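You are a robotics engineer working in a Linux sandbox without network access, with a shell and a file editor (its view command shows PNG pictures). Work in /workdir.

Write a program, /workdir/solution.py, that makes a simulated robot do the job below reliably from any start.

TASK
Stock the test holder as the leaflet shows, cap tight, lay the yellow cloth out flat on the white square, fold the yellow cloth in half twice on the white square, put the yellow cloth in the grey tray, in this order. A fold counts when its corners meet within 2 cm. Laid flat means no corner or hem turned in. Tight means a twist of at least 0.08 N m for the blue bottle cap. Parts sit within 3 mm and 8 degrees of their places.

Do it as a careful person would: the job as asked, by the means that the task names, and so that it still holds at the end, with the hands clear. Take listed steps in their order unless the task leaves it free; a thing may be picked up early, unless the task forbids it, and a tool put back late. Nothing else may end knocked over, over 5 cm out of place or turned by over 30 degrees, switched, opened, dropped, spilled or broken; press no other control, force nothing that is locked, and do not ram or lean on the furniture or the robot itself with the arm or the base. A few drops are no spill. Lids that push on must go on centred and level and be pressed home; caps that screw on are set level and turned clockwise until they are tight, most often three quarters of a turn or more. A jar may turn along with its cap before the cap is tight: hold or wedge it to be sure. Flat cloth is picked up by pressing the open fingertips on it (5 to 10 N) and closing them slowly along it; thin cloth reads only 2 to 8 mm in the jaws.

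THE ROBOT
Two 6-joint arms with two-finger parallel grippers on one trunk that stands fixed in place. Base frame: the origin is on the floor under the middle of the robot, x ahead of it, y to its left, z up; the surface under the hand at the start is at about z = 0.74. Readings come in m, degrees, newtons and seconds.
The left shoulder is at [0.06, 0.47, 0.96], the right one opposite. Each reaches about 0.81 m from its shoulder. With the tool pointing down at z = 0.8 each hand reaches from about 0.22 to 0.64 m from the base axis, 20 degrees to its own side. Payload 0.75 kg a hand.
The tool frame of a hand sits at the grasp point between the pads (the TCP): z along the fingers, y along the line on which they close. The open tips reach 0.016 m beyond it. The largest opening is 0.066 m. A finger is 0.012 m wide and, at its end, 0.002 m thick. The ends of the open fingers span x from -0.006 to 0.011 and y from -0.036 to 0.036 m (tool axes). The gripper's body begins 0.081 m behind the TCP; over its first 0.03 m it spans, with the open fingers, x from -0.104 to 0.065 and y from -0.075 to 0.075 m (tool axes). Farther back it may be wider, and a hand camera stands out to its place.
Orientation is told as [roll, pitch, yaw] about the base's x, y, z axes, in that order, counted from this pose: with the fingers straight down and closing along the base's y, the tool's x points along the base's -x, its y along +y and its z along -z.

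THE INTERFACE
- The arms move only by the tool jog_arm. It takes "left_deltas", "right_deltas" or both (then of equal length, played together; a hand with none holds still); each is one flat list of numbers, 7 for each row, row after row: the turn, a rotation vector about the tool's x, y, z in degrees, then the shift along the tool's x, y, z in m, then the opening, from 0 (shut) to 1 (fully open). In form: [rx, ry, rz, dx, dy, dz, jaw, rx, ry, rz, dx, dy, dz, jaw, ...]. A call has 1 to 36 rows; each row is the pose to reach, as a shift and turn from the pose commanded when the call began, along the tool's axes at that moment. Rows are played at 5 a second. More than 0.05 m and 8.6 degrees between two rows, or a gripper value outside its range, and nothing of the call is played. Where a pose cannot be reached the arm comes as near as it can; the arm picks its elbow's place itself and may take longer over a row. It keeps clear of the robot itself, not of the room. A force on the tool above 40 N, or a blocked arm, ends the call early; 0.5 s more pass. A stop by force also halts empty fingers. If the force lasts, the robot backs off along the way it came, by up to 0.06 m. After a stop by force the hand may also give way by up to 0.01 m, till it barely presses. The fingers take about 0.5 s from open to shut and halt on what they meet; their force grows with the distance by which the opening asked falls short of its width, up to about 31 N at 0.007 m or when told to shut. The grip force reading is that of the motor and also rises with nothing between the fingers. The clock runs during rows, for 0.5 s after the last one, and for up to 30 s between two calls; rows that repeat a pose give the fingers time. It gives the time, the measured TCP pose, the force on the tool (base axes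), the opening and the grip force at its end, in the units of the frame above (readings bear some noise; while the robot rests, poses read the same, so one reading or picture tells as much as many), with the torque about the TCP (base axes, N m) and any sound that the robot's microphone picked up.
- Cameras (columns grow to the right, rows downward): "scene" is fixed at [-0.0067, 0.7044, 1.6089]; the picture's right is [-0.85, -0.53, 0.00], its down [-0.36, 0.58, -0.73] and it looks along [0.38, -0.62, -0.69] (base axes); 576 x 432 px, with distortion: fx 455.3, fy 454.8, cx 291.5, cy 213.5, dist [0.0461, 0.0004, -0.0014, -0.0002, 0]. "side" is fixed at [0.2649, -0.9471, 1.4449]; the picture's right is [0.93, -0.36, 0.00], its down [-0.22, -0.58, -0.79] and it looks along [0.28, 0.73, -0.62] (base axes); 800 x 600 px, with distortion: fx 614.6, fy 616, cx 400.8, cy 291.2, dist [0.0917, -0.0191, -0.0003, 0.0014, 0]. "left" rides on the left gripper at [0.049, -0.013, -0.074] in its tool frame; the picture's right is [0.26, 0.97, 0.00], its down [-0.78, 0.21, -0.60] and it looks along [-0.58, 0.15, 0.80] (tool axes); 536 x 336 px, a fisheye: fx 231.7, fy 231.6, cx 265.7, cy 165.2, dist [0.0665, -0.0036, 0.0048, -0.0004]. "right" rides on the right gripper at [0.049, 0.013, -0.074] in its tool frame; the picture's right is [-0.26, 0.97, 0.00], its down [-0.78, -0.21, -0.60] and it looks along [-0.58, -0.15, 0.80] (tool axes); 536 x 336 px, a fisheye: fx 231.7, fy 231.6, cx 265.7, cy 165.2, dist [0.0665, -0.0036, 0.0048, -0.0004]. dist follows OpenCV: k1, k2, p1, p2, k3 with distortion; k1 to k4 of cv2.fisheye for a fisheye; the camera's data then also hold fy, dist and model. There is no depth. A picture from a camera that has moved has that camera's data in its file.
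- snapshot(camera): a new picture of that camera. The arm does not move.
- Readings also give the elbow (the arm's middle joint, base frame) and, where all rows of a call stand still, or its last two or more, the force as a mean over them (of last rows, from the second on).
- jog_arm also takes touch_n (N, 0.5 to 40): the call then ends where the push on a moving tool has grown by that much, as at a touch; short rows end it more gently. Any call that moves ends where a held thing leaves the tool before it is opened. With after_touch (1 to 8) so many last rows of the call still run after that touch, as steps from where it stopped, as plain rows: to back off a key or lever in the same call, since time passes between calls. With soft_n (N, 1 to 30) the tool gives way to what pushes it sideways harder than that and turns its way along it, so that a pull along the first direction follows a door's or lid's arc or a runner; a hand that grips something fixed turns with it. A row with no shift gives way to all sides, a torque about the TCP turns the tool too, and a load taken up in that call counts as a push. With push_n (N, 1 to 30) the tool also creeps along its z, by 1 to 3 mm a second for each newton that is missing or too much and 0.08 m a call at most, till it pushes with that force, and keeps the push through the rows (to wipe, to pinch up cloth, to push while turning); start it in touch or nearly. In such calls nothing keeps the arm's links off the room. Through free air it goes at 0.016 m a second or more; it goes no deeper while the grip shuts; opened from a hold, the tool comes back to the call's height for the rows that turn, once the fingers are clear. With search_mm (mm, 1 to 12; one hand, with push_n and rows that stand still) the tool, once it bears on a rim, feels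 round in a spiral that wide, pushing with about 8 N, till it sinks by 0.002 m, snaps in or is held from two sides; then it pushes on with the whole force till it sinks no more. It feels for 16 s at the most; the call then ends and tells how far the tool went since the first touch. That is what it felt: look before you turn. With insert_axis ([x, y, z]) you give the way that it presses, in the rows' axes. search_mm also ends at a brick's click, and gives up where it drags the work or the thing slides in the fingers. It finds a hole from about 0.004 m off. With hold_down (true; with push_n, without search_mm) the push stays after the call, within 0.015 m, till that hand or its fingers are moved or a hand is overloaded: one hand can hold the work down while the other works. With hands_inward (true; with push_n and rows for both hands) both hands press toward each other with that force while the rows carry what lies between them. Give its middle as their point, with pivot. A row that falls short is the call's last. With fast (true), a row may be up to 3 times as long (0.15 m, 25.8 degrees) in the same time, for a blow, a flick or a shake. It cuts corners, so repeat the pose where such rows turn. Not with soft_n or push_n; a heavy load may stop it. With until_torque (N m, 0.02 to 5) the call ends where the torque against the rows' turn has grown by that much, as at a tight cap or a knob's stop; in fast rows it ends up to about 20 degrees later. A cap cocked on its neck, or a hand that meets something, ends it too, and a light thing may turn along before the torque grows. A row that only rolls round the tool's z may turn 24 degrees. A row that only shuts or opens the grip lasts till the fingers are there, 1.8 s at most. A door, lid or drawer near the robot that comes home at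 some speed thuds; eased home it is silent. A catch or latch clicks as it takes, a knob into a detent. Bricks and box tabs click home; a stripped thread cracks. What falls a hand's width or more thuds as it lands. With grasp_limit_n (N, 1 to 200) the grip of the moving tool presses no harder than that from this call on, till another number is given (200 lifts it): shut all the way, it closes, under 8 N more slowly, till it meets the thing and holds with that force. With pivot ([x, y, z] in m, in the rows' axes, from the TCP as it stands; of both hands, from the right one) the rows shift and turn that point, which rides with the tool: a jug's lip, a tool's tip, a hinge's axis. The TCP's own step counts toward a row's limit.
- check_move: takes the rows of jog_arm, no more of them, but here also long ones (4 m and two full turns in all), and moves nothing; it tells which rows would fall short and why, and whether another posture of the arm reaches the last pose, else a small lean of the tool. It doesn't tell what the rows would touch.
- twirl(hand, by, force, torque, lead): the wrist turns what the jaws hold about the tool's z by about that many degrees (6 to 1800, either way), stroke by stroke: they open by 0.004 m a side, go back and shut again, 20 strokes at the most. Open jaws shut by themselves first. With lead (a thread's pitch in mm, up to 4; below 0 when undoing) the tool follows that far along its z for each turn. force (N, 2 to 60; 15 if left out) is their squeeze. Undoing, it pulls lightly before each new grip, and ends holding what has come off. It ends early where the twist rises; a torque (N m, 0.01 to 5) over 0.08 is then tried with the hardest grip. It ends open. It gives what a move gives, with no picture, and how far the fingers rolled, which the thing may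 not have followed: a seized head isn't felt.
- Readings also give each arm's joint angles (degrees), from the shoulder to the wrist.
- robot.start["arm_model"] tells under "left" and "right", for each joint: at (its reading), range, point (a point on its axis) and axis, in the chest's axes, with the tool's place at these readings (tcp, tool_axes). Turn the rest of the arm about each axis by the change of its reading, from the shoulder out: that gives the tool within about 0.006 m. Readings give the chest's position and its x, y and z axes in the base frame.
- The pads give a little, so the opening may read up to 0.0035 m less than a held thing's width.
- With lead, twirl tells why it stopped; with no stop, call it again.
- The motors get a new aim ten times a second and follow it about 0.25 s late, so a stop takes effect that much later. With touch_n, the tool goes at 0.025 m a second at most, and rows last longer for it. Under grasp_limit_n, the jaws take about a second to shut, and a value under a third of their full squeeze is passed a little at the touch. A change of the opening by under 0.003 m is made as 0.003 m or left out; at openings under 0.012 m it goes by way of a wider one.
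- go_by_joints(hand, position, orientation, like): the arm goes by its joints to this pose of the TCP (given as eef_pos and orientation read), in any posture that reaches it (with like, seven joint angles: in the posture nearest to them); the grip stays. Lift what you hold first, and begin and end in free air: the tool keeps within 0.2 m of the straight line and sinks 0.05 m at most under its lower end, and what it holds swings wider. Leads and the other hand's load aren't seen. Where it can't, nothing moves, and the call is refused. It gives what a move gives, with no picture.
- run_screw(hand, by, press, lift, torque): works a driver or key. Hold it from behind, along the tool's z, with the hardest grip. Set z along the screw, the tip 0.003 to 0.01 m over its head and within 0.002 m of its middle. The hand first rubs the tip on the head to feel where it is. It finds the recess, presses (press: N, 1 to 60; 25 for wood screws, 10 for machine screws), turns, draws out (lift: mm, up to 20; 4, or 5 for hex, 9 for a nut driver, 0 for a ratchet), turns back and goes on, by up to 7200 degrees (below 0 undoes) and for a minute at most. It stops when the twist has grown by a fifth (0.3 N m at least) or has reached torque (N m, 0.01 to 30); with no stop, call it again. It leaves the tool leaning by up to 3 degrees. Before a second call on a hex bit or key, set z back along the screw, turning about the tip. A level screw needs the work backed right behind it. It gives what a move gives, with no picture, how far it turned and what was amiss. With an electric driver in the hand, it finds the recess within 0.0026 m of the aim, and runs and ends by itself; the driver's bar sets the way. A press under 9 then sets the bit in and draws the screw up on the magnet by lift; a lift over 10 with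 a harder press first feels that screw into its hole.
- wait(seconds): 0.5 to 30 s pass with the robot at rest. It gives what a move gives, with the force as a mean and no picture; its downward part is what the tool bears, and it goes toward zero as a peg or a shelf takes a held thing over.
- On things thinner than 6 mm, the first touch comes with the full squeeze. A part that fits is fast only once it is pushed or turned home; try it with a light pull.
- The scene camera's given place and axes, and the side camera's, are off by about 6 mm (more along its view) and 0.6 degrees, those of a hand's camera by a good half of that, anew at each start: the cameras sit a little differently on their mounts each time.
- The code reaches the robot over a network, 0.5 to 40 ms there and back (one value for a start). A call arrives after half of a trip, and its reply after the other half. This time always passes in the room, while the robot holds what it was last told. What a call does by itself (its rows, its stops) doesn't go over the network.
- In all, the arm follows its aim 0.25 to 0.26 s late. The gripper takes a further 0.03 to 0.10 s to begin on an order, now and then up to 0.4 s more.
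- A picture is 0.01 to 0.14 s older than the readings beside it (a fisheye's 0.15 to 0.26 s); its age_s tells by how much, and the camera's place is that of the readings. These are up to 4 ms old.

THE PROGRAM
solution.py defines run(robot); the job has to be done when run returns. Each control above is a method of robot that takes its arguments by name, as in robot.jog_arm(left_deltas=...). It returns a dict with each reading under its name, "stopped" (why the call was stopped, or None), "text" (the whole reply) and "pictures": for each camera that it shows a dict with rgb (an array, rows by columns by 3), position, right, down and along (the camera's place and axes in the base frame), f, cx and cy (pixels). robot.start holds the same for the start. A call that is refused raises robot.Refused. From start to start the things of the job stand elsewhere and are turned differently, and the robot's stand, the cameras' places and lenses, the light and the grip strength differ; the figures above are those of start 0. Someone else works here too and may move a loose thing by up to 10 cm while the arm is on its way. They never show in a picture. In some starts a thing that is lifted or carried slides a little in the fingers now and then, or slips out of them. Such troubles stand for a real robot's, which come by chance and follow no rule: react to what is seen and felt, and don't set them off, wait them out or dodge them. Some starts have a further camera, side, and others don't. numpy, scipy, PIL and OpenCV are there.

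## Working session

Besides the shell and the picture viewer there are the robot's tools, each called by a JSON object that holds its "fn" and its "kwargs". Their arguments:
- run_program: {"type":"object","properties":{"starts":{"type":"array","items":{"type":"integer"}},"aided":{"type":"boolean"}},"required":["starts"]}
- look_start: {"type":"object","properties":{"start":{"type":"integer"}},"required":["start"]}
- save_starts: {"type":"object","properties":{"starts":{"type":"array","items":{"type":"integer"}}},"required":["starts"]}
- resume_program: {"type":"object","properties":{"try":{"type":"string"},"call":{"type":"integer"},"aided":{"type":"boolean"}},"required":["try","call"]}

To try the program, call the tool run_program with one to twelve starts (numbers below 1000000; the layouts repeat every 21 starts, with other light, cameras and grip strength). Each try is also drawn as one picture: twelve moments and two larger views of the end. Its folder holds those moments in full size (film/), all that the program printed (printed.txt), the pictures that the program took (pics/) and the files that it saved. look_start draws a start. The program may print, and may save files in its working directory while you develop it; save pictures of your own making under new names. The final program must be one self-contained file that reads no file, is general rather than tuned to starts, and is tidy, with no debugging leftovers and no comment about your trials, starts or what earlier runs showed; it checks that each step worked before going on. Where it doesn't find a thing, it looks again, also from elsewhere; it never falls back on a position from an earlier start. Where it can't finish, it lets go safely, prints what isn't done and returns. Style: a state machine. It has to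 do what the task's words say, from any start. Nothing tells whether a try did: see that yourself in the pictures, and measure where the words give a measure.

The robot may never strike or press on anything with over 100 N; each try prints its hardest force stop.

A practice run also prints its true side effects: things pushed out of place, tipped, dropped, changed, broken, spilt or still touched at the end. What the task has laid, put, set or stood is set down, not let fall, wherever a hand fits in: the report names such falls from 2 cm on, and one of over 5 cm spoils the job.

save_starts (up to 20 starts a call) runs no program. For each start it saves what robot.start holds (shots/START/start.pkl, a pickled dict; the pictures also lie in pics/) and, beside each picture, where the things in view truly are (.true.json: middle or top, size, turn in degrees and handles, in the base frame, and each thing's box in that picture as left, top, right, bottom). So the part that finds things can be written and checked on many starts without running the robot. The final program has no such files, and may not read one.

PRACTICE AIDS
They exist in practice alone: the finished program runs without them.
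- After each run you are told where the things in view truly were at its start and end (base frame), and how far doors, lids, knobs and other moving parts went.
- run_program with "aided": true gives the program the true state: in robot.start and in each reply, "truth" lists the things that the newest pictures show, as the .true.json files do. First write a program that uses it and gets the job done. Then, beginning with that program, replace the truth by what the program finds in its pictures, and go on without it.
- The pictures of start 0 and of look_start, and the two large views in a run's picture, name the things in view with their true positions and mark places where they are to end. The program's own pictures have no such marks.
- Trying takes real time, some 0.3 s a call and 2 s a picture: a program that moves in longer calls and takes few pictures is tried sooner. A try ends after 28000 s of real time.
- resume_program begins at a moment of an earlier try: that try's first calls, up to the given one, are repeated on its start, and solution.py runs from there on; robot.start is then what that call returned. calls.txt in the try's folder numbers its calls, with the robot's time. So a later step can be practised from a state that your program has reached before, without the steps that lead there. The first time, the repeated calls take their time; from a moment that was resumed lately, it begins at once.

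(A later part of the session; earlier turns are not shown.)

{"fn": "run_program", "kwargs": {"starts": [38,41,59,62,89,47,68,26,80,83,29,22], "aided": true}}

```text
start 38: the program ran to its end; ended at 766 s after 455 calls; force stops 0; side effects: none; picture: runs/048_start38/film.png
truly, at the start (base frame, m): cleaner bottle middle [0.572, -0.107, 0.776], turned 79.0 degrees; black loupe middle [0.518, -0.3, 0.755], turned -3.0 degrees; orange brush middle [0.579, -0.196, 0.745], turned -164.0 degrees; green test cell middle [0.571, -0.294, 0.765], turned 42.0 degrees; green test cell middle [0.657, -0.187, 0.765], turned -159.0 degrees; green test cell middle [0.662, -0.395, 0.765], turned -113.0 degrees; blue bottle cap middle [0.62, -0.387, 0.747], turned -159.0 degrees; yellow cloth middle [0.33, -0.18, 0.76], its own corners [[0.309, -0.111, 0.741], [0.261, -0.184, 0.741], [0.305, -0.255, 0.741], [0.412, -0.165, 0.74]], 26% lying open; white square top [0.435, 0.09, 0.74], turned -90.0 degrees; grey tray top [0.341, -0.456, 0.743], turned -91.0 degrees; grey tray middle [0.341, -0.456, 0.751], turned -91.0 degrees; green safe speaker middle [0.347, -0.586, 0.756], turned -90.0 degrees; silver power switch middle [0.305, -0.586, 0.757], turned -90.0 degrees; green safe speaker middle [0.347, -0.622, 0.756], turned -90.0 degrees; silver power switch middle [0.305, -0.622, 0.757], turned -90.0 degrees; white parts board middle [0.325, -0.64, 0.747], turned -90.0 degrees
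truly, at the end (base frame, m): cleaner bottle middle [0.629, -0.14, 0.757], turned 49.0 degrees; black loupe middle [0.518, -0.3, 0.755], turned -3.0 degrees; orange brush middle [0.579, -0.196, 0.745], turned -164.0 degrees; green test cell middle [0.571, -0.294, 0.765], turned 42.0 degrees; green test cell middle [0.657, -0.187, 0.765], turned -159.0 degrees; green test cell middle [0.662, -0.395, 0.765], turned -113.0 degrees; blue bottle cap middle [0.62, -0.387, 0.747], turned -159.0 degrees; yellow cloth middle [0.382, 0.021, 0.741], its own corners [[0.256, 0.153, 0.741], [0.25, -0.105, 0.742], [0.508, -0.11, 0.741], [0.512, 0.143, 0.748]], 100% lying open; white square top [0.435, 0.09, 0.74], turned -90.0 degrees; grey tray top [0.341, -0.456, 0.743], turned -91.0 degrees; blue t-shirt middle [0.505, 0.417, 0.757], its own corners (two of the hem, then the upper outer ends) [[0.35, 0.239, 0.767], [0.602, 0.361, 0.796], [0.644, 0.41, 0.799], [0.304, 0.541, 0.744]], the middle of its top edge [0.587, 0.537, 0.757], 30% lying open; grey tray middle [0.341, -0.456, 0.751], turned -91.0 degrees

start 41: the program ran to its end; ended at 386 s after 224 calls; force stops 0; side effects: none; picture: runs/048_start41/film.png
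truly, at the start (base frame, m): cleaner bottle middle [0.651, -0.262, 0.776], turned 111.0 degrees; black loupe middle [0.642, -0.42, 0.755], turned -36.0 degrees; orange brush middle [0.651, -0.118, 0.745], turned -173.0 degrees; green test cell middle [0.54, -0.139, 0.765], turned 113.0 degrees; green test cell middle [0.542, -0.196, 0.765], turned 35.0 degrees; green test cell middle [0.524, -0.287, 0.765], turned -71.0 degrees; blue bottle cap middle [0.574, -0.263, 0.747], turned -92.0 degrees; yellow cloth middle [0.343, -0.18, 0.758], its own corners [[0.353, -0.098, 0.741], [0.293, -0.173, 0.741], [0.294, -0.266, 0.741], [0.431, -0.177, 0.741]], 28% lying open; white square top [0.435, 0.09, 0.74], turned -90.0 degrees; grey tray top [0.346, -0.416, 0.743], turned -87.0 degrees; grey tray middle [0.346, -0.416, 0.751], turned -87.0 degrees; silver power switch middle [0.305, -0.586, 0.757], turned -90.0 degrees; green safe speaker middle [0.347, -0.586, 0.756], turned -90.0 degrees; silver power switch middle [0.305, -0.622, 0.757], turned -90.0 degrees; green safe speaker middle [0.347, -0.622, 0.756], turned -90.0 degrees
truly, at the end (base frame, m): cleaner bottle middle [0.651, -0.262, 0.776], turned 111.0 degrees; black loupe middle [0.642, -0.42, 0.755], turned -36.0 degrees; orange brush middle [0.651, -0.118, 0.745], turned -173.0 degrees; green test cell middle [0.54, -0.139, 0.765], turned 113.0 degrees; green test cell middle [0.542, -0.196, 0.765], turned 35.0 degrees; green test cell middle [0.524, -0.287, 0.765], turned -71.0 degrees; blue bottle cap middle [0.574, -0.263, 0.747], turned -92.0 degrees; yellow cloth middle [0.38, 0.013, 0.743], its own corners [[0.254, 0.144, 0.741], [0.262, -0.109, 0.752], [0.495, -0.117, 0.741], [0.509,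 0.131, 0.741]], 95% lying open; white square top [0.435, 0.09, 0.74], turned -90.0 degrees; grey tray top [0.346, -0.416, 0.743], turned -87.0 degrees; blue t-shirt middle [0.505, 0.417, 0.757], its own corners (two of the hem, then the upper outer ends) [[0.35, 0.239, 0.767], [0.602, 0.361, 0.796], [0.644, 0.41, 0.799], [0.304, 0.541, 0.744]], the middle of its top edge [0.587, 0.537, 0.757], 30% lying open

start 59: the program ran to its end; ended at 688 s after 445 calls; force stops 0; side effects: none; picture: runs/048_start59/film.png
truly, at the start (base frame, m): cleaner bottle middle [0.572, -0.107, 0.776], turned 79.0 degrees; black loupe middle [0.518, -0.3, 0.755], turned -3.0 degrees; orange brush middle [0.579, -0.196, 0.745], turned -164.0 degrees; green test cell middle [0.571, -0.294, 0.765], turned 42.0 degrees; green test cell middle [0.657, -0.187, 0.765], turned -159.0 degrees; green test cell middle [0.662, -0.395, 0.765], turned -113.0 degrees; blue bottle cap middle [0.62, -0.387, 0.747], turned -159.0 degrees; yellow cloth middle [0.33, -0.18, 0.76], its own corners [[0.309, -0.111, 0.741], [0.261, -0.184, 0.741], [0.305, -0.255, 0.741], [0.412, -0.165, 0.74]], 26% lying open; white square top [0.435, 0.09, 0.74], turned -90.0 degrees; grey tray top [0.341, -0.456, 0.743], turned -91.0 degrees; grey tray middle [0.341, -0.456, 0.751], turned -91.0 degrees; green safe speaker middle [0.347, -0.586, 0.756], turned -90.0 degrees; silver power switch middle [0.305, -0.586, 0.757], turned -90.0 degrees; green safe speaker middle [0.347, -0.622, 0.756], turned -90.0 degrees; silver power switch middle [0.305, -0.622, 0.757], turned -90.0 degrees; white parts board middle [0.325, -0.64, 0.747], turned -90.0 degrees
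truly, at the end (base frame, m): cleaner bottle middle [0.624, -0.109, 0.757], turned 88.0 degrees; black loupe middle [0.518, -0.3, 0.755], turned -3.0 degrees; orange brush middle [0.579, -0.196, 0.745], turned -164.0 degrees; green test cell middle [0.571, -0.294, 0.765], turned 42.0 degrees; green test cell middle [0.657, -0.187, 0.765], turned -159.0 degrees; green test cell middle [0.662, -0.395, 0.765], turned -113.0 degrees; blue bottle cap middle [0.62, -0.387, 0.747], turned -159.0 degrees; yellow cloth middle [0.381, 0.023, 0.742], its own corners [[0.504, -0.11, 0.741], [0.257, -0.1, 0.741], [0.257, 0.158, 0.745], [0.492, 0.131, 0.751]], 95% lying open; white square top [0.435, 0.09, 0.74], turned -90.0 degrees; grey tray top [0.341, -0.456, 0.743], turned -91.0 degrees; blue t-shirt middle [0.505, 0.417, 0.757], its own corners (two of the hem, then the upper outer ends) [[0.35, 0.239, 0.767], [0.602, 0.361, 0.796], [0.644, 0.41, 0.799], [0.304, 0.541, 0.744]], the middle of its top edge [0.587, 0.537, 0.757], 30% lying open; grey tray middle [0.341, -0.456, 0.751], turned -91.0 degrees

start 62: the program ran to its end; ended at 828 s after 483 calls; force stops 0; side effects: none; picture: runs/048_start62/film.png
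truly, at the start (base frame, m): cleaner bottle middle [0.651, -0.262, 0.776], turned 111.0 degrees; black loupe middle [0.642, -0.42, 0.755], turned -36.0 degrees; orange brush middle [0.651, -0.118, 0.745], turned -173.0 degrees; green test cell middle [0.54, -0.139, 0.765], turned 113.0 degrees; green test cell middle [0.542, -0.196, 0.765], turned 35.0 degrees; green test cell middle [0.524, -0.287, 0.765], turned -71.0 degrees; blue bottle cap middle [0.574, -0.263, 0.747], turned -92.0 degrees; yellow cloth middle [0.343, -0.18, 0.758], its own corners [[0.353, -0.098, 0.741], [0.293, -0.173, 0.741], [0.294, -0.266, 0.741], [0.431, -0.177, 0.741]], 28% lying open; white square top [0.435, 0.09, 0.74], turned -90.0 degrees; grey tray top [0.346, -0.416, 0.743], turned -87.0 degrees; grey tray middle [0.346, -0.416, 0.751], turned -87.0 degrees; silver power switch middle [0.305, -0.586, 0.757], turned -90.0 degrees; green safe speaker middle [0.347, -0.586, 0.756], turned -90.0 degrees; silver power switch middle [0.305, -0.622, 0.757], turned -90.0 degrees; green safe speaker middle [0.347, -0.622, 0.756], turned -90.0 degrees; white parts board middle [0.325, -0.64, 0.747], turned -90.0 degrees
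truly, at the end (base frame, m): cleaner bottle middle [0.651, -0.262, 0.776], turned 111.0 degrees; black loupe middle [0.642, -0.42, 0.755], turned -36.0 degrees; orange brush middle [0.651, -0.118, 0.745], turned -173.0 degrees; green test cell middle [0.54, -0.139, 0.765], turned 113.0 degrees; green test cell middle [0.542, -0.196, 0.765], turned 35.0 degrees; green test cell middle [0.524, -0.287, 0.765], turned -71.0 degrees; blue bottle cap middle [0.574, -0.263, 0.747], turned -92.0 degrees; yellow cloth middle [0.414, 0.042, 0.745], its own corners [[0.288, -0.072, 0.741], [0.303, 0.092, 0.755], [0.515, 0.057, 0.742], [0.506, -0.052, 0.741]], 66% lying open; white square top [0.435, 0.09, 0.74], turned -90.0 degrees; grey tray top [0.346, -0.416, 0.743], turned -87.0 degrees; blue t-shirt middle [0.505, 0.417, 0.757], its own corners (two of the hem, then the upper outer ends) [[0.35, 0.239, 0.767], [0.602, 0.361, 0.796], [0.644, 0.41, 0.799], [0.304, 0.541, 0.744]], the middle of its top edge [0.587, 0.537, 0.757], 30% lying open; grey tray middle [0.346, -0.416, 0.751], turned -87.0 degrees

start 89: the program ran to its end; ended at 735 s after 429 calls; force stops 0; side effects: none; picture: runs/048_start89/film.png
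truly, at the start (base frame, m): cleaner bottle middle [0.637, -0.376, 0.776], turned -72.0 degrees; black loupe middle [0.616, -0.499, 0.755], turned 135.0 degrees; orange brush middle [0.564, -0.127, 0.745], turned -179.0 degrees; green test cell middle [0.54, -0.357, 0.765], turned 7.0 degrees; green test cell middle [0.657, -0.323, 0.765], turned 22.0 degrees; green test cell middle [0.514, -0.209, 0.765], turned 102.0 degrees; blue bottle cap middle [0.66, -0.197, 0.747], turned -155.0 degrees; yellow cloth middle [0.39, -0.141, 0.76], its own corners [[0.358, -0.048, 0.741], [0.304, -0.153, 0.748], [0.351, -0.224, 0.741], [0.462, -0.125, 0.741]], 32% lying open; white square top [0.435, 0.09, 0.74], turned -90.0 degrees; grey tray top [0.355, -0.458, 0.743], turned -93.0 degrees; grey tray middle [0.355, -0.458, 0.751], turned -93.0 degrees; green safe speaker middle [0.347, -0.586, 0.756], turned -90.0 degrees; silver power switch middle [0.305, -0.586, 0.757], turned -90.0 degrees; green safe speaker middle [0.347, -0.622, 0.756], turned -90.0 degrees; silver power switch middle [0.305, -0.622, 0.757], turned -90.0 degrees; green safe speaker middle [0.347, -0.658, 0.756], turned -90.0 degrees
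truly, at the end (base frame, m): cleaner bottle middle [0.637, -0.376, 0.776], turned -72.0 degrees; black loupe middle [0.616, -0.499, 0.755], turned 135.0 degrees; orange brush middle [0.436, -0.13, 0.745], turned -179.0 degrees; green test cell middle [0.54, -0.357, 0.765], turned 7.0 degrees; green test cell middle [0.657, -0.323, 0.765], turned 22.0 degrees; green test cell middle [0.514, -0.209, 0.765], turned 102.0 degrees; blue bottle cap middle [0.66, -0.197, 0.747], turned -155.0 degrees; yellow cloth middle [0.39, 0.019, 0.742], its own corners [[0.519, -0.108, 0.741], [0.511, 0.143, 0.755], [0.259, 0.147, 0.741], [0.264, -0.111, 0.741]], 99% lying open; white square top [0.435, 0.09, 0.74], turned -90.0 degrees; grey tray top [0.355, -0.458, 0.743], turned -93.0 degrees; blue t-shirt middle [0.505, 0.417, 0.757], its own corners (two of the hem, then the upper outer ends) [[0.35, 0.239, 0.767], [0.602, 0.361, 0.796], [0.644, 0.41, 0.799], [0.304, 0.541, 0.744]], the middle of its top edge [0.587, 0.537, 0.757], 30% lying open; grey tray middle [0.355, -0.458, 0.751], turned -93.0 degrees

start 47: the program ran to its end; ended at 727 s after 463 calls; force stops 0; side effects: none; picture: runs/048_start47/film.png
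truly, at the start (base frame, m): cleaner bottle middle [0.637, -0.376, 0.776], turned -72.0 degrees; black loupe middle [0.616, -0.499, 0.755], turned 135.0 degrees; orange brush middle [0.564, -0.127, 0.745], turned -179.0 degrees; green test cell middle [0.54, -0.357, 0.765], turned 7.0 degrees; green test cell middle [0.657, -0.323, 0.765], turned 22.0 degrees; green test cell middle [0.514, -0.209, 0.765], turned 102.0 degrees; blue bottle cap middle [0.66, -0.197, 0.747], turned -155.0 degrees; yellow cloth middle [0.39, -0.141, 0.76], its own corners [[0.358, -0.048, 0.741], [0.304, -0.153, 0.748], [0.351, -0.224, 0.741], [0.462, -0.125, 0.741]], 32% lying open; white square top [0.435, 0.09, 0.74], turned -90.0 degrees; grey tray top [0.355, -0.458, 0.743], turned -93.0 degrees; grey tray middle [0.355, -0.458, 0.751], turned -93.0 degrees; green safe speaker middle [0.347, -0.586, 0.756], turned -90.0 degrees; silver power switch middle [0.305, -0.586, 0.757], turned -90.0 degrees; green safe speaker middle [0.347, -0.622, 0.756], turned -90.0 degrees; silver power switch middle [0.305, -0.622, 0.757], turned -90.0 degrees; white parts board middle [0.325, -0.64, 0.747], turned -90.0 degrees
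truly, at the end (base frame, m): cleaner bottle middle [0.637, -0.376, 0.776], turned -72.0 degrees; black loupe middle [0.616, -0.499, 0.755], turned 135.0 degrees; orange brush middle [0.484, -0.129, 0.745], turned 2.0 degrees; green test cell middle [0.54, -0.357, 0.765], turned 7.0 degrees; green test cell middle [0.657, -0.323, 0.765], turned 22.0 degrees; green test cell middle [0.514, -0.209, 0.765], turned 102.0 degrees; blue bottle cap middle [0.66, -0.197, 0.747], turned -155.0 degrees; yellow cloth middle [0.405, 0.018, 0.747], its own corners [[0.277, -0.103, 0.741], [0.53, -0.077, 0.741], [0.488, 0.044, 0.748], [0.325, 0.099, 0.74]], 66% lying open; white square top [0.435, 0.09, 0.74], turned -90.0 degrees; grey tray top [0.355, -0.458, 0.743], turned -93.0 degrees; blue t-shirt middle [0.505, 0.417, 0.757], its own corners (two of the hem, then the upper outer ends) [[0.347, 0.239, 0.768], [0.602, 0.361, 0.796], [0.644, 0.41, 0.799], [0.304, 0.541, 0.744]], the middle of its top edge [0.587, 0.537, 0.757], 30% lying open; grey tray middle [0.355, -0.458, 0.751], turned -93.0 degrees

start 68: the program ran to its end; ended at 811 s after 451 calls; force stops 0; side effects: none; picture: runs/048_start68/film.png
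truly, at the start (base frame, m): cleaner bottle middle [0.637, -0.376, 0.776], turned -72.0 degrees; black loupe middle [0.616, -0.499, 0.755], turned 135.0 degrees; orange brush middle [0.564, -0.127, 0.745], turned -179.0 degrees; green test cell middle [0.54, -0.357, 0.765], turned 7.0 degrees; green test cell middle [0.657, -0.323, 0.765], turned 22.0 degrees; green test cell middle [0.514, -0.209, 0.765], turned 102.0 degrees; blue bottle cap middle [0.66, -0.197, 0.747], turned -155.0 degrees; yellow cloth middle [0.39, -0.141, 0.76], its own corners [[0.358, -0.048, 0.741], [0.304, -0.153, 0.748], [0.351, -0.224, 0.741], [0.462, -0.125, 0.741]], 32% lying open; white square top [0.435, 0.09, 0.74], turned -90.0 degrees; grey tray top [0.355, -0.458, 0.743], turned -93.0 degrees; grey tray middle [0.355, -0.458, 0.751], turned -93.0 degrees; green safe speaker middle [0.347, -0.586, 0.756], turned -90.0 degrees; silver power switch middle [0.305, -0.586, 0.757], turned -90.0 degrees; green safe speaker middle [0.347, -0.622, 0.756], turned -90.0 degrees; silver power switch middle [0.305, -0.622, 0.757], turned -90.0 degrees; white parts board middle [0.325, -0.64, 0.747], turned -90.0 degrees
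truly, at the end (base frame, m): cleaner bottle middle [0.637, -0.376, 0.776], turned -72.0 degrees; black loupe middle [0.616, -0.499, 0.755], turned 135.0 degrees; orange brush middle [0.401, -0.131, 0.745], turned 1.0 degrees; green test cell middle [0.54, -0.357, 0.765], turned 7.0 degrees; green test cell middle [0.657, -0.323, 0.765], turned 22.0 degrees; green test cell middle [0.514, -0.209, 0.765], turned 102.0 degrees; blue bottle cap middle [0.66, -0.197, 0.747], turned -155.0 degrees; yellow cloth middle [0.375, 0.017, 0.743], its own corners [[0.485, -0.122, 0.741], [0.508, 0.134, 0.741], [0.268, 0.156, 0.741], [0.301, -0.089, 0.747]], 87% lying open; white square top [0.435, 0.09, 0.74], turned -90.0 degrees; grey tray top [0.355, -0.458, 0.743], turned -93.0 degrees; blue t-shirt middle [0.505, 0.417, 0.757], its own corners (two of the hem, then the upper outer ends) [[0.35, 0.239, 0.767], [0.602, 0.361, 0.796], [0.644, 0.41, 0.799], [0.304, 0.541, 0.744]], the middle of its top edge [0.587, 0.537, 0.757], 30% lying open; grey tray middle [0.355, -0.458, 0.751], turned -93.0 degrees

start 26: the program ran to its end; ended at 769 s after 431 calls; force stops 0; side effects: none; picture: runs/048_start26/film.png
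truly, at the start (base frame, m): cleaner bottle middle [0.637, -0.376, 0.776], turned -72.0 degrees; black loupe middle [0.616, -0.499, 0.755], turned 135.0 degrees; orange brush middle [0.564, -0.127, 0.745], turned -179.0 degrees; green test cell middle [0.54, -0.357, 0.765], turned 7.0 degrees; green test cell middle [0.657, -0.323, 0.765], turned 22.0 degrees; green test cell middle [0.514, -0.209, 0.765], turned 102.0 degrees; blue bottle cap middle [0.66, -0.197, 0.747], turned -155.0 degrees; yellow cloth middle [0.39, -0.141, 0.76], its own corners [[0.358, -0.048, 0.741], [0.304, -0.153, 0.748], [0.351, -0.224, 0.741], [0.462, -0.125, 0.741]], 32% lying open; white square top [0.435, 0.09, 0.74], turned -90.0 degrees; grey tray top [0.355, -0.458, 0.743], turned -93.0 degrees; grey tray middle [0.355, -0.458, 0.751], turned -93.0 degrees; silver power switch middle [0.305, -0.586, 0.757], turned -90.0 degrees; green safe speaker middle [0.347, -0.586, 0.756], turned -90.0 degrees; silver power switch middle [0.305, -0.622, 0.757], turned -90.0 degrees; green safe speaker middle [0.347, -0.622, 0.756], turned -90.0 degrees; white parts board middle [0.325, -0.64, 0.747], turned -90.0 degrees
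truly, at the end (base frame, m): cleaner bottle middle [0.637, -0.376, 0.776], turned -72.0 degrees; black loupe middle [0.616, -0.499, 0.755], turned 135.0 degrees; orange brush middle [0.38, -0.131, 0.745], turned -178.0 degrees; green test cell middle [0.54, -0.357, 0.765], turned 7.0 degrees; green test cell middle [0.657, -0.323, 0.765], turned 22.0 degrees; green test cell middle [0.514, -0.209, 0.765], turned 102.0 degrees; blue bottle cap middle [0.66, -0.197, 0.747], turned -155.0 degrees; yellow cloth middle [0.388, 0.017, 0.743], its own corners [[0.263, -0.112, 0.741], [0.516, -0.108, 0.741], [0.51, 0.143, 0.741], [0.256, 0.14, 0.741]], 96% lying open; white square top [0.435, 0.09, 0.74], turned -90.0 degrees; grey tray top [0.355, -0.458, 0.743], turned -93.0 degrees; blue t-shirt middle [0.505, 0.417, 0.757], its own corners (two of the hem, then the upper outer ends) [[0.35, 0.239, 0.767], [0.602, 0.361, 0.796], [0.644, 0.41, 0.799], [0.304, 0.541, 0.744]], the middle of its top edge [0.587, 0.537, 0.757], 30% lying open; grey tray middle [0.355, -0.458, 0.751], turned -93.0 degrees

start 80: the program ran to its end; ended at 777 s after 479 calls; force stops 0; side effects: none; picture: runs/048_start80/film.png
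truly, at the start (base frame, m): cleaner bottle middle [0.572, -0.107, 0.776], turned 79.0 degrees; black loupe middle [0.518, -0.3, 0.755], turned -3.0 degrees; orange brush middle [0.579, -0.196, 0.745], turned -164.0 degrees; green test cell middle [0.571, -0.294, 0.765], turned 42.0 degrees; green test cell middle [0.657, -0.187, 0.765], turned -159.0 degrees; green test cell middle [0.662, -0.395, 0.765], turned -113.0 degrees; blue bottle cap middle [0.62, -0.387, 0.747], turned -159.0 degrees; yellow cloth middle [0.33, -0.18, 0.76], its own corners [[0.309, -0.111, 0.741], [0.261, -0.184, 0.741], [0.305, -0.255, 0.741], [0.412, -0.165, 0.74]], 26% lying open; white square top [0.435, 0.09, 0.74], turned -90.0 degrees; grey tray top [0.341, -0.456, 0.743], turned -91.0 degrees; grey tray middle [0.341, -0.456, 0.751], turned -91.0 degrees; green safe speaker middle [0.347, -0.586, 0.756], turned -90.0 degrees; silver power switch middle [0.305, -0.586, 0.757], turned -90.0 degrees; green safe speaker middle [0.347, -0.622, 0.756], turned -90.0 degrees; silver power switch middle [0.305, -0.622, 0.757], turned -90.0 degrees; green safe speaker middle [0.347, -0.658, 0.756], turned -90.0 degrees
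truly, at the end (base frame, m): cleaner bottle middle [0.624, -0.109, 0.757], turned 88.0 degrees; black loupe middle [0.518, -0.3, 0.755], turned -3.0 degrees; orange brush middle [0.579, -0.196, 0.745], turned -164.0 degrees; green test cell middle [0.571, -0.294, 0.765], turned 42.0 degrees; green test cell middle [0.657, -0.187, 0.765], turned -159.0 degrees; green test cell middle [0.662, -0.395, 0.765], turned -113.0 degrees; blue bottle cap middle [0.62, -0.387, 0.747], turned -159.0 degrees; yellow cloth middle [0.396, 0.046, 0.745], its own corners [[0.509, -0.076, 0.741], [0.522, 0.134, 0.741], [0.275, 0.179, 0.742], [0.31, -0.057, 0.741]], 79% lying open; white square top [0.435, 0.09, 0.74], turned -90.0 degrees; grey tray top [0.341, -0.456, 0.743], turned -91.0 degrees; blue t-shirt middle [0.505, 0.417, 0.757], its own corners (two of the hem, then the upper outer ends) [[0.35, 0.239, 0.767], [0.602, 0.361, 0.796], [0.644, 0.41, 0.799], [0.304, 0.541, 0.744]], the middle of its top edge [0.587, 0.537, 0.757], 30% lying open; grey tray middle [0.341, -0.456, 0.751], turned -91.0 degrees

start 83: the program ran to its end; ended at 764 s after 434 calls; force stops 1, the hardest at 40 N; side effects: none; picture: runs/048_start83/film.png
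truly, at the start (base frame, m): cleaner bottle middle [0.651, -0.262, 0.776], turned 111.0 degrees; black loupe middle [0.642, -0.42, 0.755], turned -36.0 degrees; orange brush middle [0.651, -0.118, 0.745], turned -173.0 degrees; green test cell middle [0.54, -0.139, 0.765], turned 113.0 degrees; green test cell middle [0.542, -0.196, 0.765], turned 35.0 degrees; green test cell middle [0.524, -0.287, 0.765], turned -71.0 degrees; blue bottle cap middle [0.574, -0.263, 0.747], turned -92.0 degrees; yellow cloth middle [0.343, -0.18, 0.758], its own corners [[0.353, -0.098, 0.741], [0.293, -0.173, 0.741], [0.294, -0.266, 0.741], [0.431, -0.177, 0.741]], 28% lying open; white square top [0.435, 0.09, 0.74], turned -90.0 degrees; grey tray top [0.346, -0.416, 0.743], turned -87.0 degrees; grey tray middle [0.346, -0.416, 0.751], turned -87.0 degrees; silver power switch middle [0.305, -0.586, 0.757], turned -90.0 degrees; green safe speaker middle [0.347, -0.586, 0.756], turned -90.0 degrees; silver power switch middle [0.305, -0.622, 0.757], turned -90.0 degrees; green safe speaker middle [0.347, -0.622, 0.756], turned -90.0 degrees
truly, at the end (base frame, m): cleaner bottle middle [0.651, -0.262, 0.776], turned 111.0 degrees; black loupe middle [0.642, -0.42, 0.755], turned -36.0 degrees; orange brush middle [0.651, -0.118, 0.745], turned -173.0 degrees; green test cell middle [0.54, -0.139, 0.765], turned 113.0 degrees; green test cell middle [0.542, -0.196, 0.765], turned 35.0 degrees; green test cell middle [0.524, -0.287, 0.765], turned -71.0 degrees; blue bottle cap middle [0.574, -0.263, 0.747], turned -92.0 degrees; yellow cloth middle [0.386, 0.004, 0.744], its own corners [[0.498, -0.122, 0.741], [0.5, 0.114, 0.752], [0.326, 0.119, 0.741], [0.257, -0.118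, 0.741]], 87% lying open; white square top [0.435, 0.09, 0.74], turned -90.0 degrees; grey tray top [0.346, -0.416, 0.743], turned -87.0 degrees; grey tray middle [0.346, -0.416, 0.751], turned -87.0 degrees; blue t-shirt middle [0.505, 0.417, 0.757], its own corners (two of the hem, then the upper outer ends) [[0.35, 0.239, 0.767], [0.602, 0.361, 0.796], [0.644, 0.41, 0.799], [0.304, 0.541, 0.744]], the middle of its top edge [0.587, 0.537, 0.757], 30% lying open

start 29: the program ran to its end; ended at 649 s after 539 calls; force stops 2, the hardest at 40 N; side effects: none; picture: runs/048_start29/film.png
truly, at the start (base frame, m): cleaner bottle middle [0.558, -0.158, 0.776], turned 9.0 degrees; black loupe middle [0.626, -0.383, 0.755], turned 43.0 degrees; orange brush middle [0.614, 0.062, 0.745], turned 151.0 degrees; green test cell middle [0.592, -0.101, 0.765], turned -90.0 degrees; green test cell middle [0.627, -0.273, 0.765], turned 44.0 degrees; green test cell middle [0.508, -0.202, 0.765], turned -108.0 degrees; blue bottle cap middle [0.619, -0.219, 0.747], turned 4.0 degrees; yellow cloth middle [0.371, -0.04, 0.764], its own corners [[0.355, 0.029, 0.741], [0.305, -0.061, 0.741], [0.345, -0.109, 0.746], [0.435, -0.011, 0.741]], 25% lying open; white square top [0.435, 0.19, 0.74], turned -90.0 degrees; grey tray top [0.369, -0.341, 0.743], turned -89.0 degrees; grey tray middle [0.369, -0.341, 0.751], turned -89.0 degrees; silver power switch middle [0.305, -0.486, 0.757], turned -90.0 degrees; green safe speaker middle [0.347, -0.486, 0.756], turned -90.0 degrees; silver power switch middle [0.305, -0.522, 0.757], turned -90.0 degrees; green safe speaker middle [0.347, -0.522, 0.756], turned -90.0 degrees; white parts board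 middle [0.325, -0.54, 0.747], turned -90.0 degrees
truly, at the end (base frame, m): cleaner bottle middle [0.531, -0.293, 0.782], turned -155.0 degrees; black loupe middle [0.537, -0.342, 0.761], turned -17.0 degrees; orange brush middle [0.665, 0.046, 0.745], turned -16.0 degrees; green test cell middle [0.592, -0.101, 0.765], turned -90.0 degrees; green test cell middle [0.627, -0.273, 0.765], turned 44.0 degrees; green test cell middle [0.508, -0.202, 0.765], turned -108.0 degrees; blue bottle cap middle [0.531, -0.293, 0.815], turned -19.0 degrees; yellow cloth middle [0.371, -0.04, 0.764], its own corners [[0.355, 0.029, 0.741], [0.305, -0.061, 0.741], [0.345, -0.109, 0.746], [0.435, -0.011, 0.741]], 25% lying open; white square top [0.435, 0.19, 0.74], turned -90.0 degrees; grey tray top [0.369, -0.341, 0.743], turned -89.0 degrees; blue t-shirt middle [0.505, 0.517, 0.757], its own corners (two of the hem, then the upper outer ends) [[0.35, 0.339, 0.767], [0.602, 0.461, 0.796], [0.644, 0.51, 0.799], [0.304, 0.641, 0.744]], the middle of its top edge [0.587, 0.637, 0.757], 30% lying open; leaflet middle [0.787, -0.122, 0.873], turned -91.0 degrees; grey tray middle [0.369, -0.341, 0.751], turned -89.0 degrees; folded blue t-shirt middle [0.454, 0.836, 0.769], turned -89.0 degrees; folded blue t-shirt middle [0.459, 0.842, 0.75], turned -91.0 degrees

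start 22: the program ran to its end; ended at 1010 s after 626 calls; force stops 0; side effects: none; picture: runs/048_start22/film.png
truly, at the start (base frame, m): cleaner bottle middle [0.586, -0.096, 0.776], turned -33.0 degrees; black loupe middle [0.498, -0.082, 0.755], turned -76.0 degrees; orange brush middle [0.658, 0.141, 0.745], turned 175.0 degrees; green test cell middle [0.593, -0.278, 0.765], turned -64.0 degrees; green test cell middle [0.562, 0.115, 0.765], turned 105.0 degrees; green test cell middle [0.65, -0.166, 0.765], turned -7.0 degrees; blue bottle cap middle [0.578, -0.014, 0.747], turned 134.0 degrees; yellow cloth middle [0.405, 0.03, 0.759], its own corners [[0.364, 0.095, 0.741], [0.334, 0.008, 0.752], [0.403, -0.068, 0.741], [0.49, 0.043, 0.741]], 28% lying open; white square top [0.435, 0.29, 0.74], turned -90.0 degrees; grey tray top [0.363, -0.223, 0.743], turned -88.0 degrees; bare safe cover middle [0.355, -0.765, 0.749], turned -90.0 degrees; bare safe cover middle [0.355, -0.61, 0.749], turned -90.0 degrees; silver power switch middle [0.305, -0.494, 0.757], turned -90.0 degrees; green safe speaker middle [0.347, -0.494, 0.756], turned -90.0 degrees; silver power switch middle [0.305, -0.458, 0.757], turned -90.0 degrees; green safe speaker middle [0.347, -0.458, 0.756], turned -90.0 degrees
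truly, at the end (base frame, m): cleaner bottle middle [0.531, -0.193, 0.782], turned 123.0 degrees; black loupe middle [0.537, -0.24, 0.761], turned 134.0 degrees; orange brush middle [0.501, -0.24, 0.794], turned -34.0 degrees; green test cell middle [0.51, -0.274, 0.771], turned 16.0 degrees; green test cell middle [0.509, -0.31, 0.771], turned 36.0 degrees; green test cell middle [0.542, -0.291, 0.771], turned 70.0 degrees; blue bottle cap middle [0.531, -0.193, 0.815], turned -4.0 degrees; yellow cloth middle [0.364, 0.064, 0.743], its own corners [[0.451, 0.208, 0.747], [0.248, 0.129, 0.752], [0.26, -0.085, 0.741], [0.504, -0.028, 0.741]], 86% lying open; white square top [0.435, 0.29, 0.74], turned -90.0 degrees; grey tray top [0.363, -0.223, 0.743], turned -88.0 degrees; grey tray middle [0.363, -0.223, 0.751], turned -88.0 degrees; silver power switch middle [0.305, -0.386, 0.757], turned -90.0 degrees; green safe speaker middle [0.347, -0.386, 0.756], turned -90.0 degrees; silver power switch middle [0.305, -0.422, 0.757], turned -90.0 degrees; green safe speaker middle [0.347, -0.422, 0.756], turned -90.0 degrees; white parts board middle [0.325, -0.44, 0.747], turned -90.0 degrees
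```

```bash
cd /workdir; cat tools/clog.py; for s in 38 41; do echo "== $s"; grep -v "^      \(took\|stretch\)" runs/048_start$s/out.txt | cut -c1-150; done
```

```text
import sys,re
for run in sys.argv[1:]:
    print('===',run); L=open(f'/workdir/runs/{run}/out.txt').read().split('\n')
    k=[i for i,l in enumerate(L) if 'CLOTH' in l]
    if not k: continue
    out=''
    for l in L[k[0]:]:
        l=re.sub(r'\s+',' ',l.replace(', ',',')).strip()
        if 'CLOTH' in l: out+='\n'+re.sub(r' tray \d+','',re.sub(r'^(\d+) [\d.]+ CLOTH',r'\1',l))
        elif l.startswith('true'):
            m=re.match(r'true open ([\d.]+) top (\d+) d3 (\S+) dxy (\S+) z (\S+)',l)
            if m: out+=f' |T {m[1]} top{m[2]}'+(f' d{m[3]}' if float(m[1])<0.56 and eval(m[3])[0]<60 else '')
        elif re.match(r'(Lay|Tow|Fold|Flip|Stow|Slide|Lift)',l): out+=' > '+l.split()[0]+' '+l.split()[1]+(' near' if 'way [-1' in l else ' far' if re.search(r'way \[ ?1',l) else '')
        elif l.startswith('took'): out+=' t'+','.join(str(round(float(x)*1e3,1)) for x in re.findall(r"',([\d.]+)\)",l))
        elif l.startswith('stretch'): out+=' s'+l.split()[2]
        elif l.startswith(('lead stopped','down','tray','FAULT')): out+=' '+l[:4]+'!' if l.startswith(('lead','FAULT')) else ''
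        elif l.startswith('shut'): out+=' shut'+l.split()[-2]
        elif l.startswith(('sits','slid','spots','tips','VAR')) or ' tip [' in l: pass
        elif l: out+=' ['+l[:70]+']'
    print(out.strip())
== 38
      sits bottle 0.48 0.21 [-0.39  -0.06  -1.227]
      sits cap 0.29 0.12 [-0.036  0.646 -0.722]
      sits loupe 0.56 0.25 [-0.598  0.246 -0.409]
      sits brush 0.58 0.15 [ 0.219 -0.134 -2.025]
      sits cell 0.62 0.08 [-0.254  0.032  1.773]
      sits cell 0.52 0.08 [-0.481  0.397 -0.961]
      sits cell 0.55 0.07 [-0.048  0.342  0.425]
59 59.8 SURVEY bench 0.7381 sq [428, 97] aim [428, 91] tray [339, -454] seated 0 bottle[568,-102,774] cell[653,-182,762] cell[660,-390,762] cell[568,-
71 90.5 CLOTH None 0.25  [331, -181] -23 [163, 149, 97] [116, 127, 101] gaps [39, 41, 8, 16] sq 377 tray 360 
    true open 0.26 top 62 d3 [84, 87, 116, 140, 144, 152] dxy [84, 87, 116, 140, 144, 152] z [1, 1, 1, 0]
   Tow 0.6 [('l', [288, -136], -35)] turn -7 way [0.601 0.799]
95 136.5 CLOTH None 0.57  [431, 13] 6 [184, 158, 100] [248, 229, 184] gaps [45, 11, 88, 24] sq 235 tray 624 
    true open 0.56 top 37 d3 [120, 142, 200, 226, 252, 326] dxy [120, 142, 200, 226, 252, 326] z [1, 1, 1, 7]
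   Lay 0.6 [('l', [380, 94], -85), ('r', [400, -116], -85)] turn -5 way [-1.  0.]
128 196.8 CLOTH None 1.04  [374, 30] -1 [263, 257, 259] [263, 253, 251] gaps [5, 20, 5, 6] sq 203 tray 613 
    true open 1.0 top 7 d3 [245, 253, 256, 259, 350, 366] dxy [245, 253, 256, 259, 350, 366] z [1, 1, 1, 1]
   Lay 2.5 [('l', [494, 124], -1), ('r', [266, 126], 21)] turn 91 way [-1.  0.]
160 254.1 CLOTH None 0.94  [393, 33] 3 [254, 230, 231] [249, 254, 251] gaps [5, 30, 4, 15] sq 200 tray 622 
    true open 0.92 top 16 d3 [228, 247, 249, 255, 329, 362] dxy [228, 247, 249, 255, 329, 362] z [1, 1, 1, 1]
   Lay 0.8 [('l', [282, 140], -81), ('r', [318, -82], -81)] turn -9 way [-1.  0.]
192 314.8 CLOTH 0 1.04  [380, 28] -1 [257, 257, 263] [257, 255, 251] gaps [6, 5, 15, 3] sq 200 tray 615 
    true open 1.0 top 6 d3 [250, 255, 257, 258, 354, 367] dxy [250, 255, 257, 258, 354, 367] z [1, 2, 1, 1]
   Slide 0.2 [('l', [493, 130], -34)] turn 1 way 
      pressed [-0.233  2.543  1.083]
      short [-0.288 -2.039  0.   ]
210 338.0 CLOTH 0 1.04  [430, 78] -1 [259, 257, 262] [255, 255, 255] gaps [1, 6, 5, 3] sq 149 tray 662 
    true open 1.0 top 4 d3 [255, 256, 256, 259, 360, 366] dxy [255, 256, 256, 259, 360, 366] z [1, 2, 1, 1]
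   Fold 0.6 [('l', [432, 194], -91), ('r', [429, -37], 89)] turn 1 way [-1.  0.]
237 384.3 CLOTH 1 0.54  [379, 88] 0 [134, 134, 134] [263, 259, 261] gaps [3, 3, 7, 4] sq 139 tray 673 
    true open 0.53 top 6 d3 [2, 4, 254, 255, 258, 259] dxy [1, 4, 254, 255, 258, 259] z [1, 1, 2, 1]
   Flip 0.3 [('l', [391, 177], 0)] turn 0 way 
   VAR 6n 15.6 length 259
      shut [-2.663  6.864  1.292] 0.0112 19.7
     released 248 top 35 corners [-166, 87, 1] [1, 69, 1] [-1, 71, 3] [-7, 57, 14] max 168
      pressed [-0.272 -0.556  3.843]
      stroked [-0.433  2.873  5.564]
     stroke l-90 254 top 25 corners [-157, 83, 1] [1, 69, 1] [-1, 71, 3] [-6, 56, 14] max 159
      pressed [ 0.083 -2.494  2.995]
      stroked [-0.259  2.805  4.59 ]
     stroke l-90 260 top 26 corners [-157, 83, 1] [1, 69, 1] [-2, 72, 3] [-8, 52, 12] max 159
272 437.6 CLOTH None 0.33  [386, 46] 0 [127, 131, 129] [141, 155, 167] gaps [6, 32, 14, 48] sq 139 tray 595 
    true open 0.34 top 26 d3 [5, 22, 23, 153, 155, 159] dxy [4, 19, 21, 152, 155, 159] z [1, 1, 3, 12]
      edges [-7.  -4.  46.5  0. ]
   Lay 1.0 [('l', [440, 118], 78), ('r', [412, -18], -102)] turn 12 way [1. 0.]
      slipped
      slipped
319 519.1 CLOTH None 0.35  [388, 169] -12 [256, 261, 225] [79, 92, 72] gaps [38, 54, 7, 32] sq 185 tray 699 
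    true open 0.36 top 48 d3 [87, 93, 97, 160, 210, 255] dxy [87, 93, 97, 160, 210, 255] z [2, 0, 1, 1]
   Tow 2.6 [('r', [342, 134], -72)] turn 45 way [ 0.543 -0.839]
351 565.8 CLOTH None 0.75  [433, 52] -26 [195, 224, 205] [183, 219, 192] gaps [54, 8, 60, 26] sq 210 tray 670 
    true open 0.72 top 31 d3 [154, 161, 224, 235, 254, 328] dxy [154, 161, 224, 235, 254, 328] z [4, 1, 1, 1]
   Lay 0.9 [('l', [320, 66], -38), ('r', [488, -76], -38)] turn -50 way [-1.  0.]
383 627.5 CLOTH None 0.83  [374, 30] -1 [245, 221, 224] [235, 223, 223] gaps [6, 22, 22, 9] sq 198 tray 607 
    true open 0.8 top 28 d3 [202, 223, 231, 252, 317, 326] dxy [202, 223, 231, 252, 317, 326] z [1, 1, 1, 1]
   Lay 2.6 [('l', [488, 98], -5), ('r', [274, 122], 17)] turn 96 way [-1.  0.]
426 709.4 CLOTH None 0.99  [381, 23] 0 [259, 249, 231] [261, 253, 253] gaps [13, 18, 10, 4] sq 208 tray 604 
    true open 0.95 top 13 d3 [219, 252, 257, 258, 349, 349] dxy [219, 252, 257, 258, 348, 349] z [1, 1, 1, 10]
   Lay 2.4 [('l', [494, 112], -1), ('r', [270, 114], 21)] turn 91 way [-1.  0.]
455 765.7 CLOTH 0 1.06  [376, 25] -1 [259, 259, 261] [261, 257, 255] gaps [3, 6, 4, 5] sq 204 tray 610 
    true open 1.0 top 8 d3 [253, 256, 258, 258, 361, 364] dxy [253, 256, 258, 258, 361, 364] z [1, 2, 1, 8]
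STOPPED
KeyboardInterrupt
END 455 765.7
== 41
      sits bottle 0.42 0.18 [-0.474 -0.356 -0.559]
      sits cap 0.21 0.06 [-0.093 -0.504  0.397]
      sits loupe 0.51 0.25 [-0.202  0.019 -2.444]
      sits brush 0.45 0.14 [-0.021 -0.318  0.427]
      sits cell 0.62 0.07 [-1.01   0.55   1.763]
      sits cell 0.45 0.07 [ 0.306  0.226 -1.023]
      sits cell 0.46 0.07 [ 0.345  0.032 -0.421]
59 59.5 SURVEY bench 0.7403 sq [437, 94] aim [437, 88] tray [355, -414] seated 0 bottle[658,-255,776] cell[531,-282,764] cell[548,-191,764] cell[545,-
71 89.1 CLOTH None 0.26  [357, -190] 0 [105, 141, 104] [171, 134, 64] gaps [6, 41, 72, 22] sq 358 tray 325 
    true open 0.28 top 56 d3 [93, 96, 111, 138, 163, 178] dxy [93, 96, 111, 138, 163, 178] z [1, 1, 1, 1]
   Tow 1.8 [('l', [338, -122], -21)] turn -4 way [0.511 0.86 ]
95 126.9 CLOTH None 0.35  [449, 6] 41 [171, 153, 143] [147, 130, 90] gaps [39, 6, 77, 21] sq 224 tray 539 
    true open 0.37 top 41 d3 [19, 60, 78, 132, 150, 164] dxy [19, 60, 78, 132, 150, 164] z [1, 3, 1, 1]
   Lay 1.0 [('l', [492, 80], 64), ('r', [428, -84], 64)] turn 21 way [1. 0.]
124 184.2 CLOTH None 0.59  [470, 47] -25 [87, 186, 222] [157, 229, 146] gaps [4, 8, 96, 58] sq 211 tray 620 
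    true open 0.56 top 46 d3 [111, 175, 213, 214, 234, 287] dxy [111, 175, 213, 214, 234, 287] z [1, 3, 3, 1]
   Lay 4.0 [('l', [370, 24], -46), ('r', [536, -58], 21)] turn -64 way [-1.  0.]
      lead stopped in row 4 (right hand): the held  [(0.0019, 12.4), (0.0, 0.0)]
165 266.1 CLOTH None 0.84  [394, 20] 0 [249, 221, 245] [227, 229, 239] gaps [21, 11, 4, 8] sq 201 tray 553 
    true open 0.81 top 27 d3 [203, 233, 239, 253, 328, 328] dxy [203, 233, 239, 253, 328, 328] z [1, 1, 1, 1]
   Lay 2.2 [('l', [502, 100], 2), ('r', [288, 100], 2)] turn 90 way [-1.  0.]
200 344.4 CLOTH None 0.98  [383, 22] -1 [255, 257, 254] [253, 239, 251] gaps [12, 12, 9, 4] sq 206 tray 566 
    true open 0.95 top 17 d3 [233, 248, 253, 255, 345, 355] dxy [233, 248, 253, 255, 344, 355] z [1, 12, 1, 1]
   Lay 2.3 [('l', [498, 108], -2), ('r', [272, 116], 20)] turn 92 way [-1.  0.]
spread: the fingers did not get hold of the cloth
FAULT 224 []
inspect cloth: the left arm is in the way of the other
FAULT 224 []
inspect cloth: the left arm is in the way of the other
FAULT 224 []
inspect cloth: the left arm is in the way of the other
FAULT 224 []
inspect cloth: the left arm is in the way of the other
FAULT 224 []
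inspect cloth: the left arm is in the way of the other
FAULT 224 []
inspect cloth: the left arm is in the way of the other
FAULT 224 []
inspect cloth: the left arm is in the way of the other
FAULT 224 []
inspect cloth: the left arm is in the way of the other
FAULT 224 []
inspect cloth: the left arm is in the way of the other
FAULT 224 []
inspect cloth: the left arm is in the way of the other
FAULT 224 []
inspect cloth: the left arm is in the way of the other
FAULT 224 []
inspect cloth: the left arm is in the way of the other
FAULT 224 []
inspect cloth: the left arm is in the way of the other
FAULT 224 []
inspect cloth: the left arm is in the way of the other
FAULT 224 []
inspect cloth: the left arm is in the way of the other
FAULT 224 []
inspect cloth: the left arm is in the way of the other
FAULT 224 []
inspect cloth: the left arm is in the way of the other
FAULT 224 []
inspect cloth: the left arm is in the way of the other
FAULT 224 []
inspect cloth: the left arm is in the way of the other
FAULT 224 []
inspect cloth: the left arm is in the way of the other
FAULT 224 []
inspect cloth: the left arm is in the way of the other
FAULT 224 []
inspect cloth: the left arm is in the way of the other
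FAULT 224 []
inspect cloth: the left arm is in the way of the other
FAULT 224 []
inspect cloth: the left arm is in the way of the other
FAULT 224 []
inspect cloth: the left arm is in the way of the other
FAULT 224 []
inspect cloth: the left arm is in the way of the other
FAULT 224 []
inspect cloth: the left arm is in the way of the other
FAULT 224 []
inspect cloth: the left arm is in the way of the other
FAULT 224 []
inspect cloth: the left arm is in the way of the other
FAULT 224 []
inspect cloth: the left arm is in the way of the other
FAULT 224 []
inspect cloth: the left arm is in the way of the other
FAULT 224 []
inspect cloth: the left arm is in the way of the other
FAULT 224 []
inspect cloth: the left arm is in the way of the other
FAULT 224 []
inspect cloth: the left arm is in the way of the other
FAULT 224 []
inspect cloth: the left arm is in the way of the other
FAULT 224 []
Not done: stock the test holder, tighten the cap, lay the cloth out flat, fold the cloth twice, put the cloth in the tray
END 224 386.3
```

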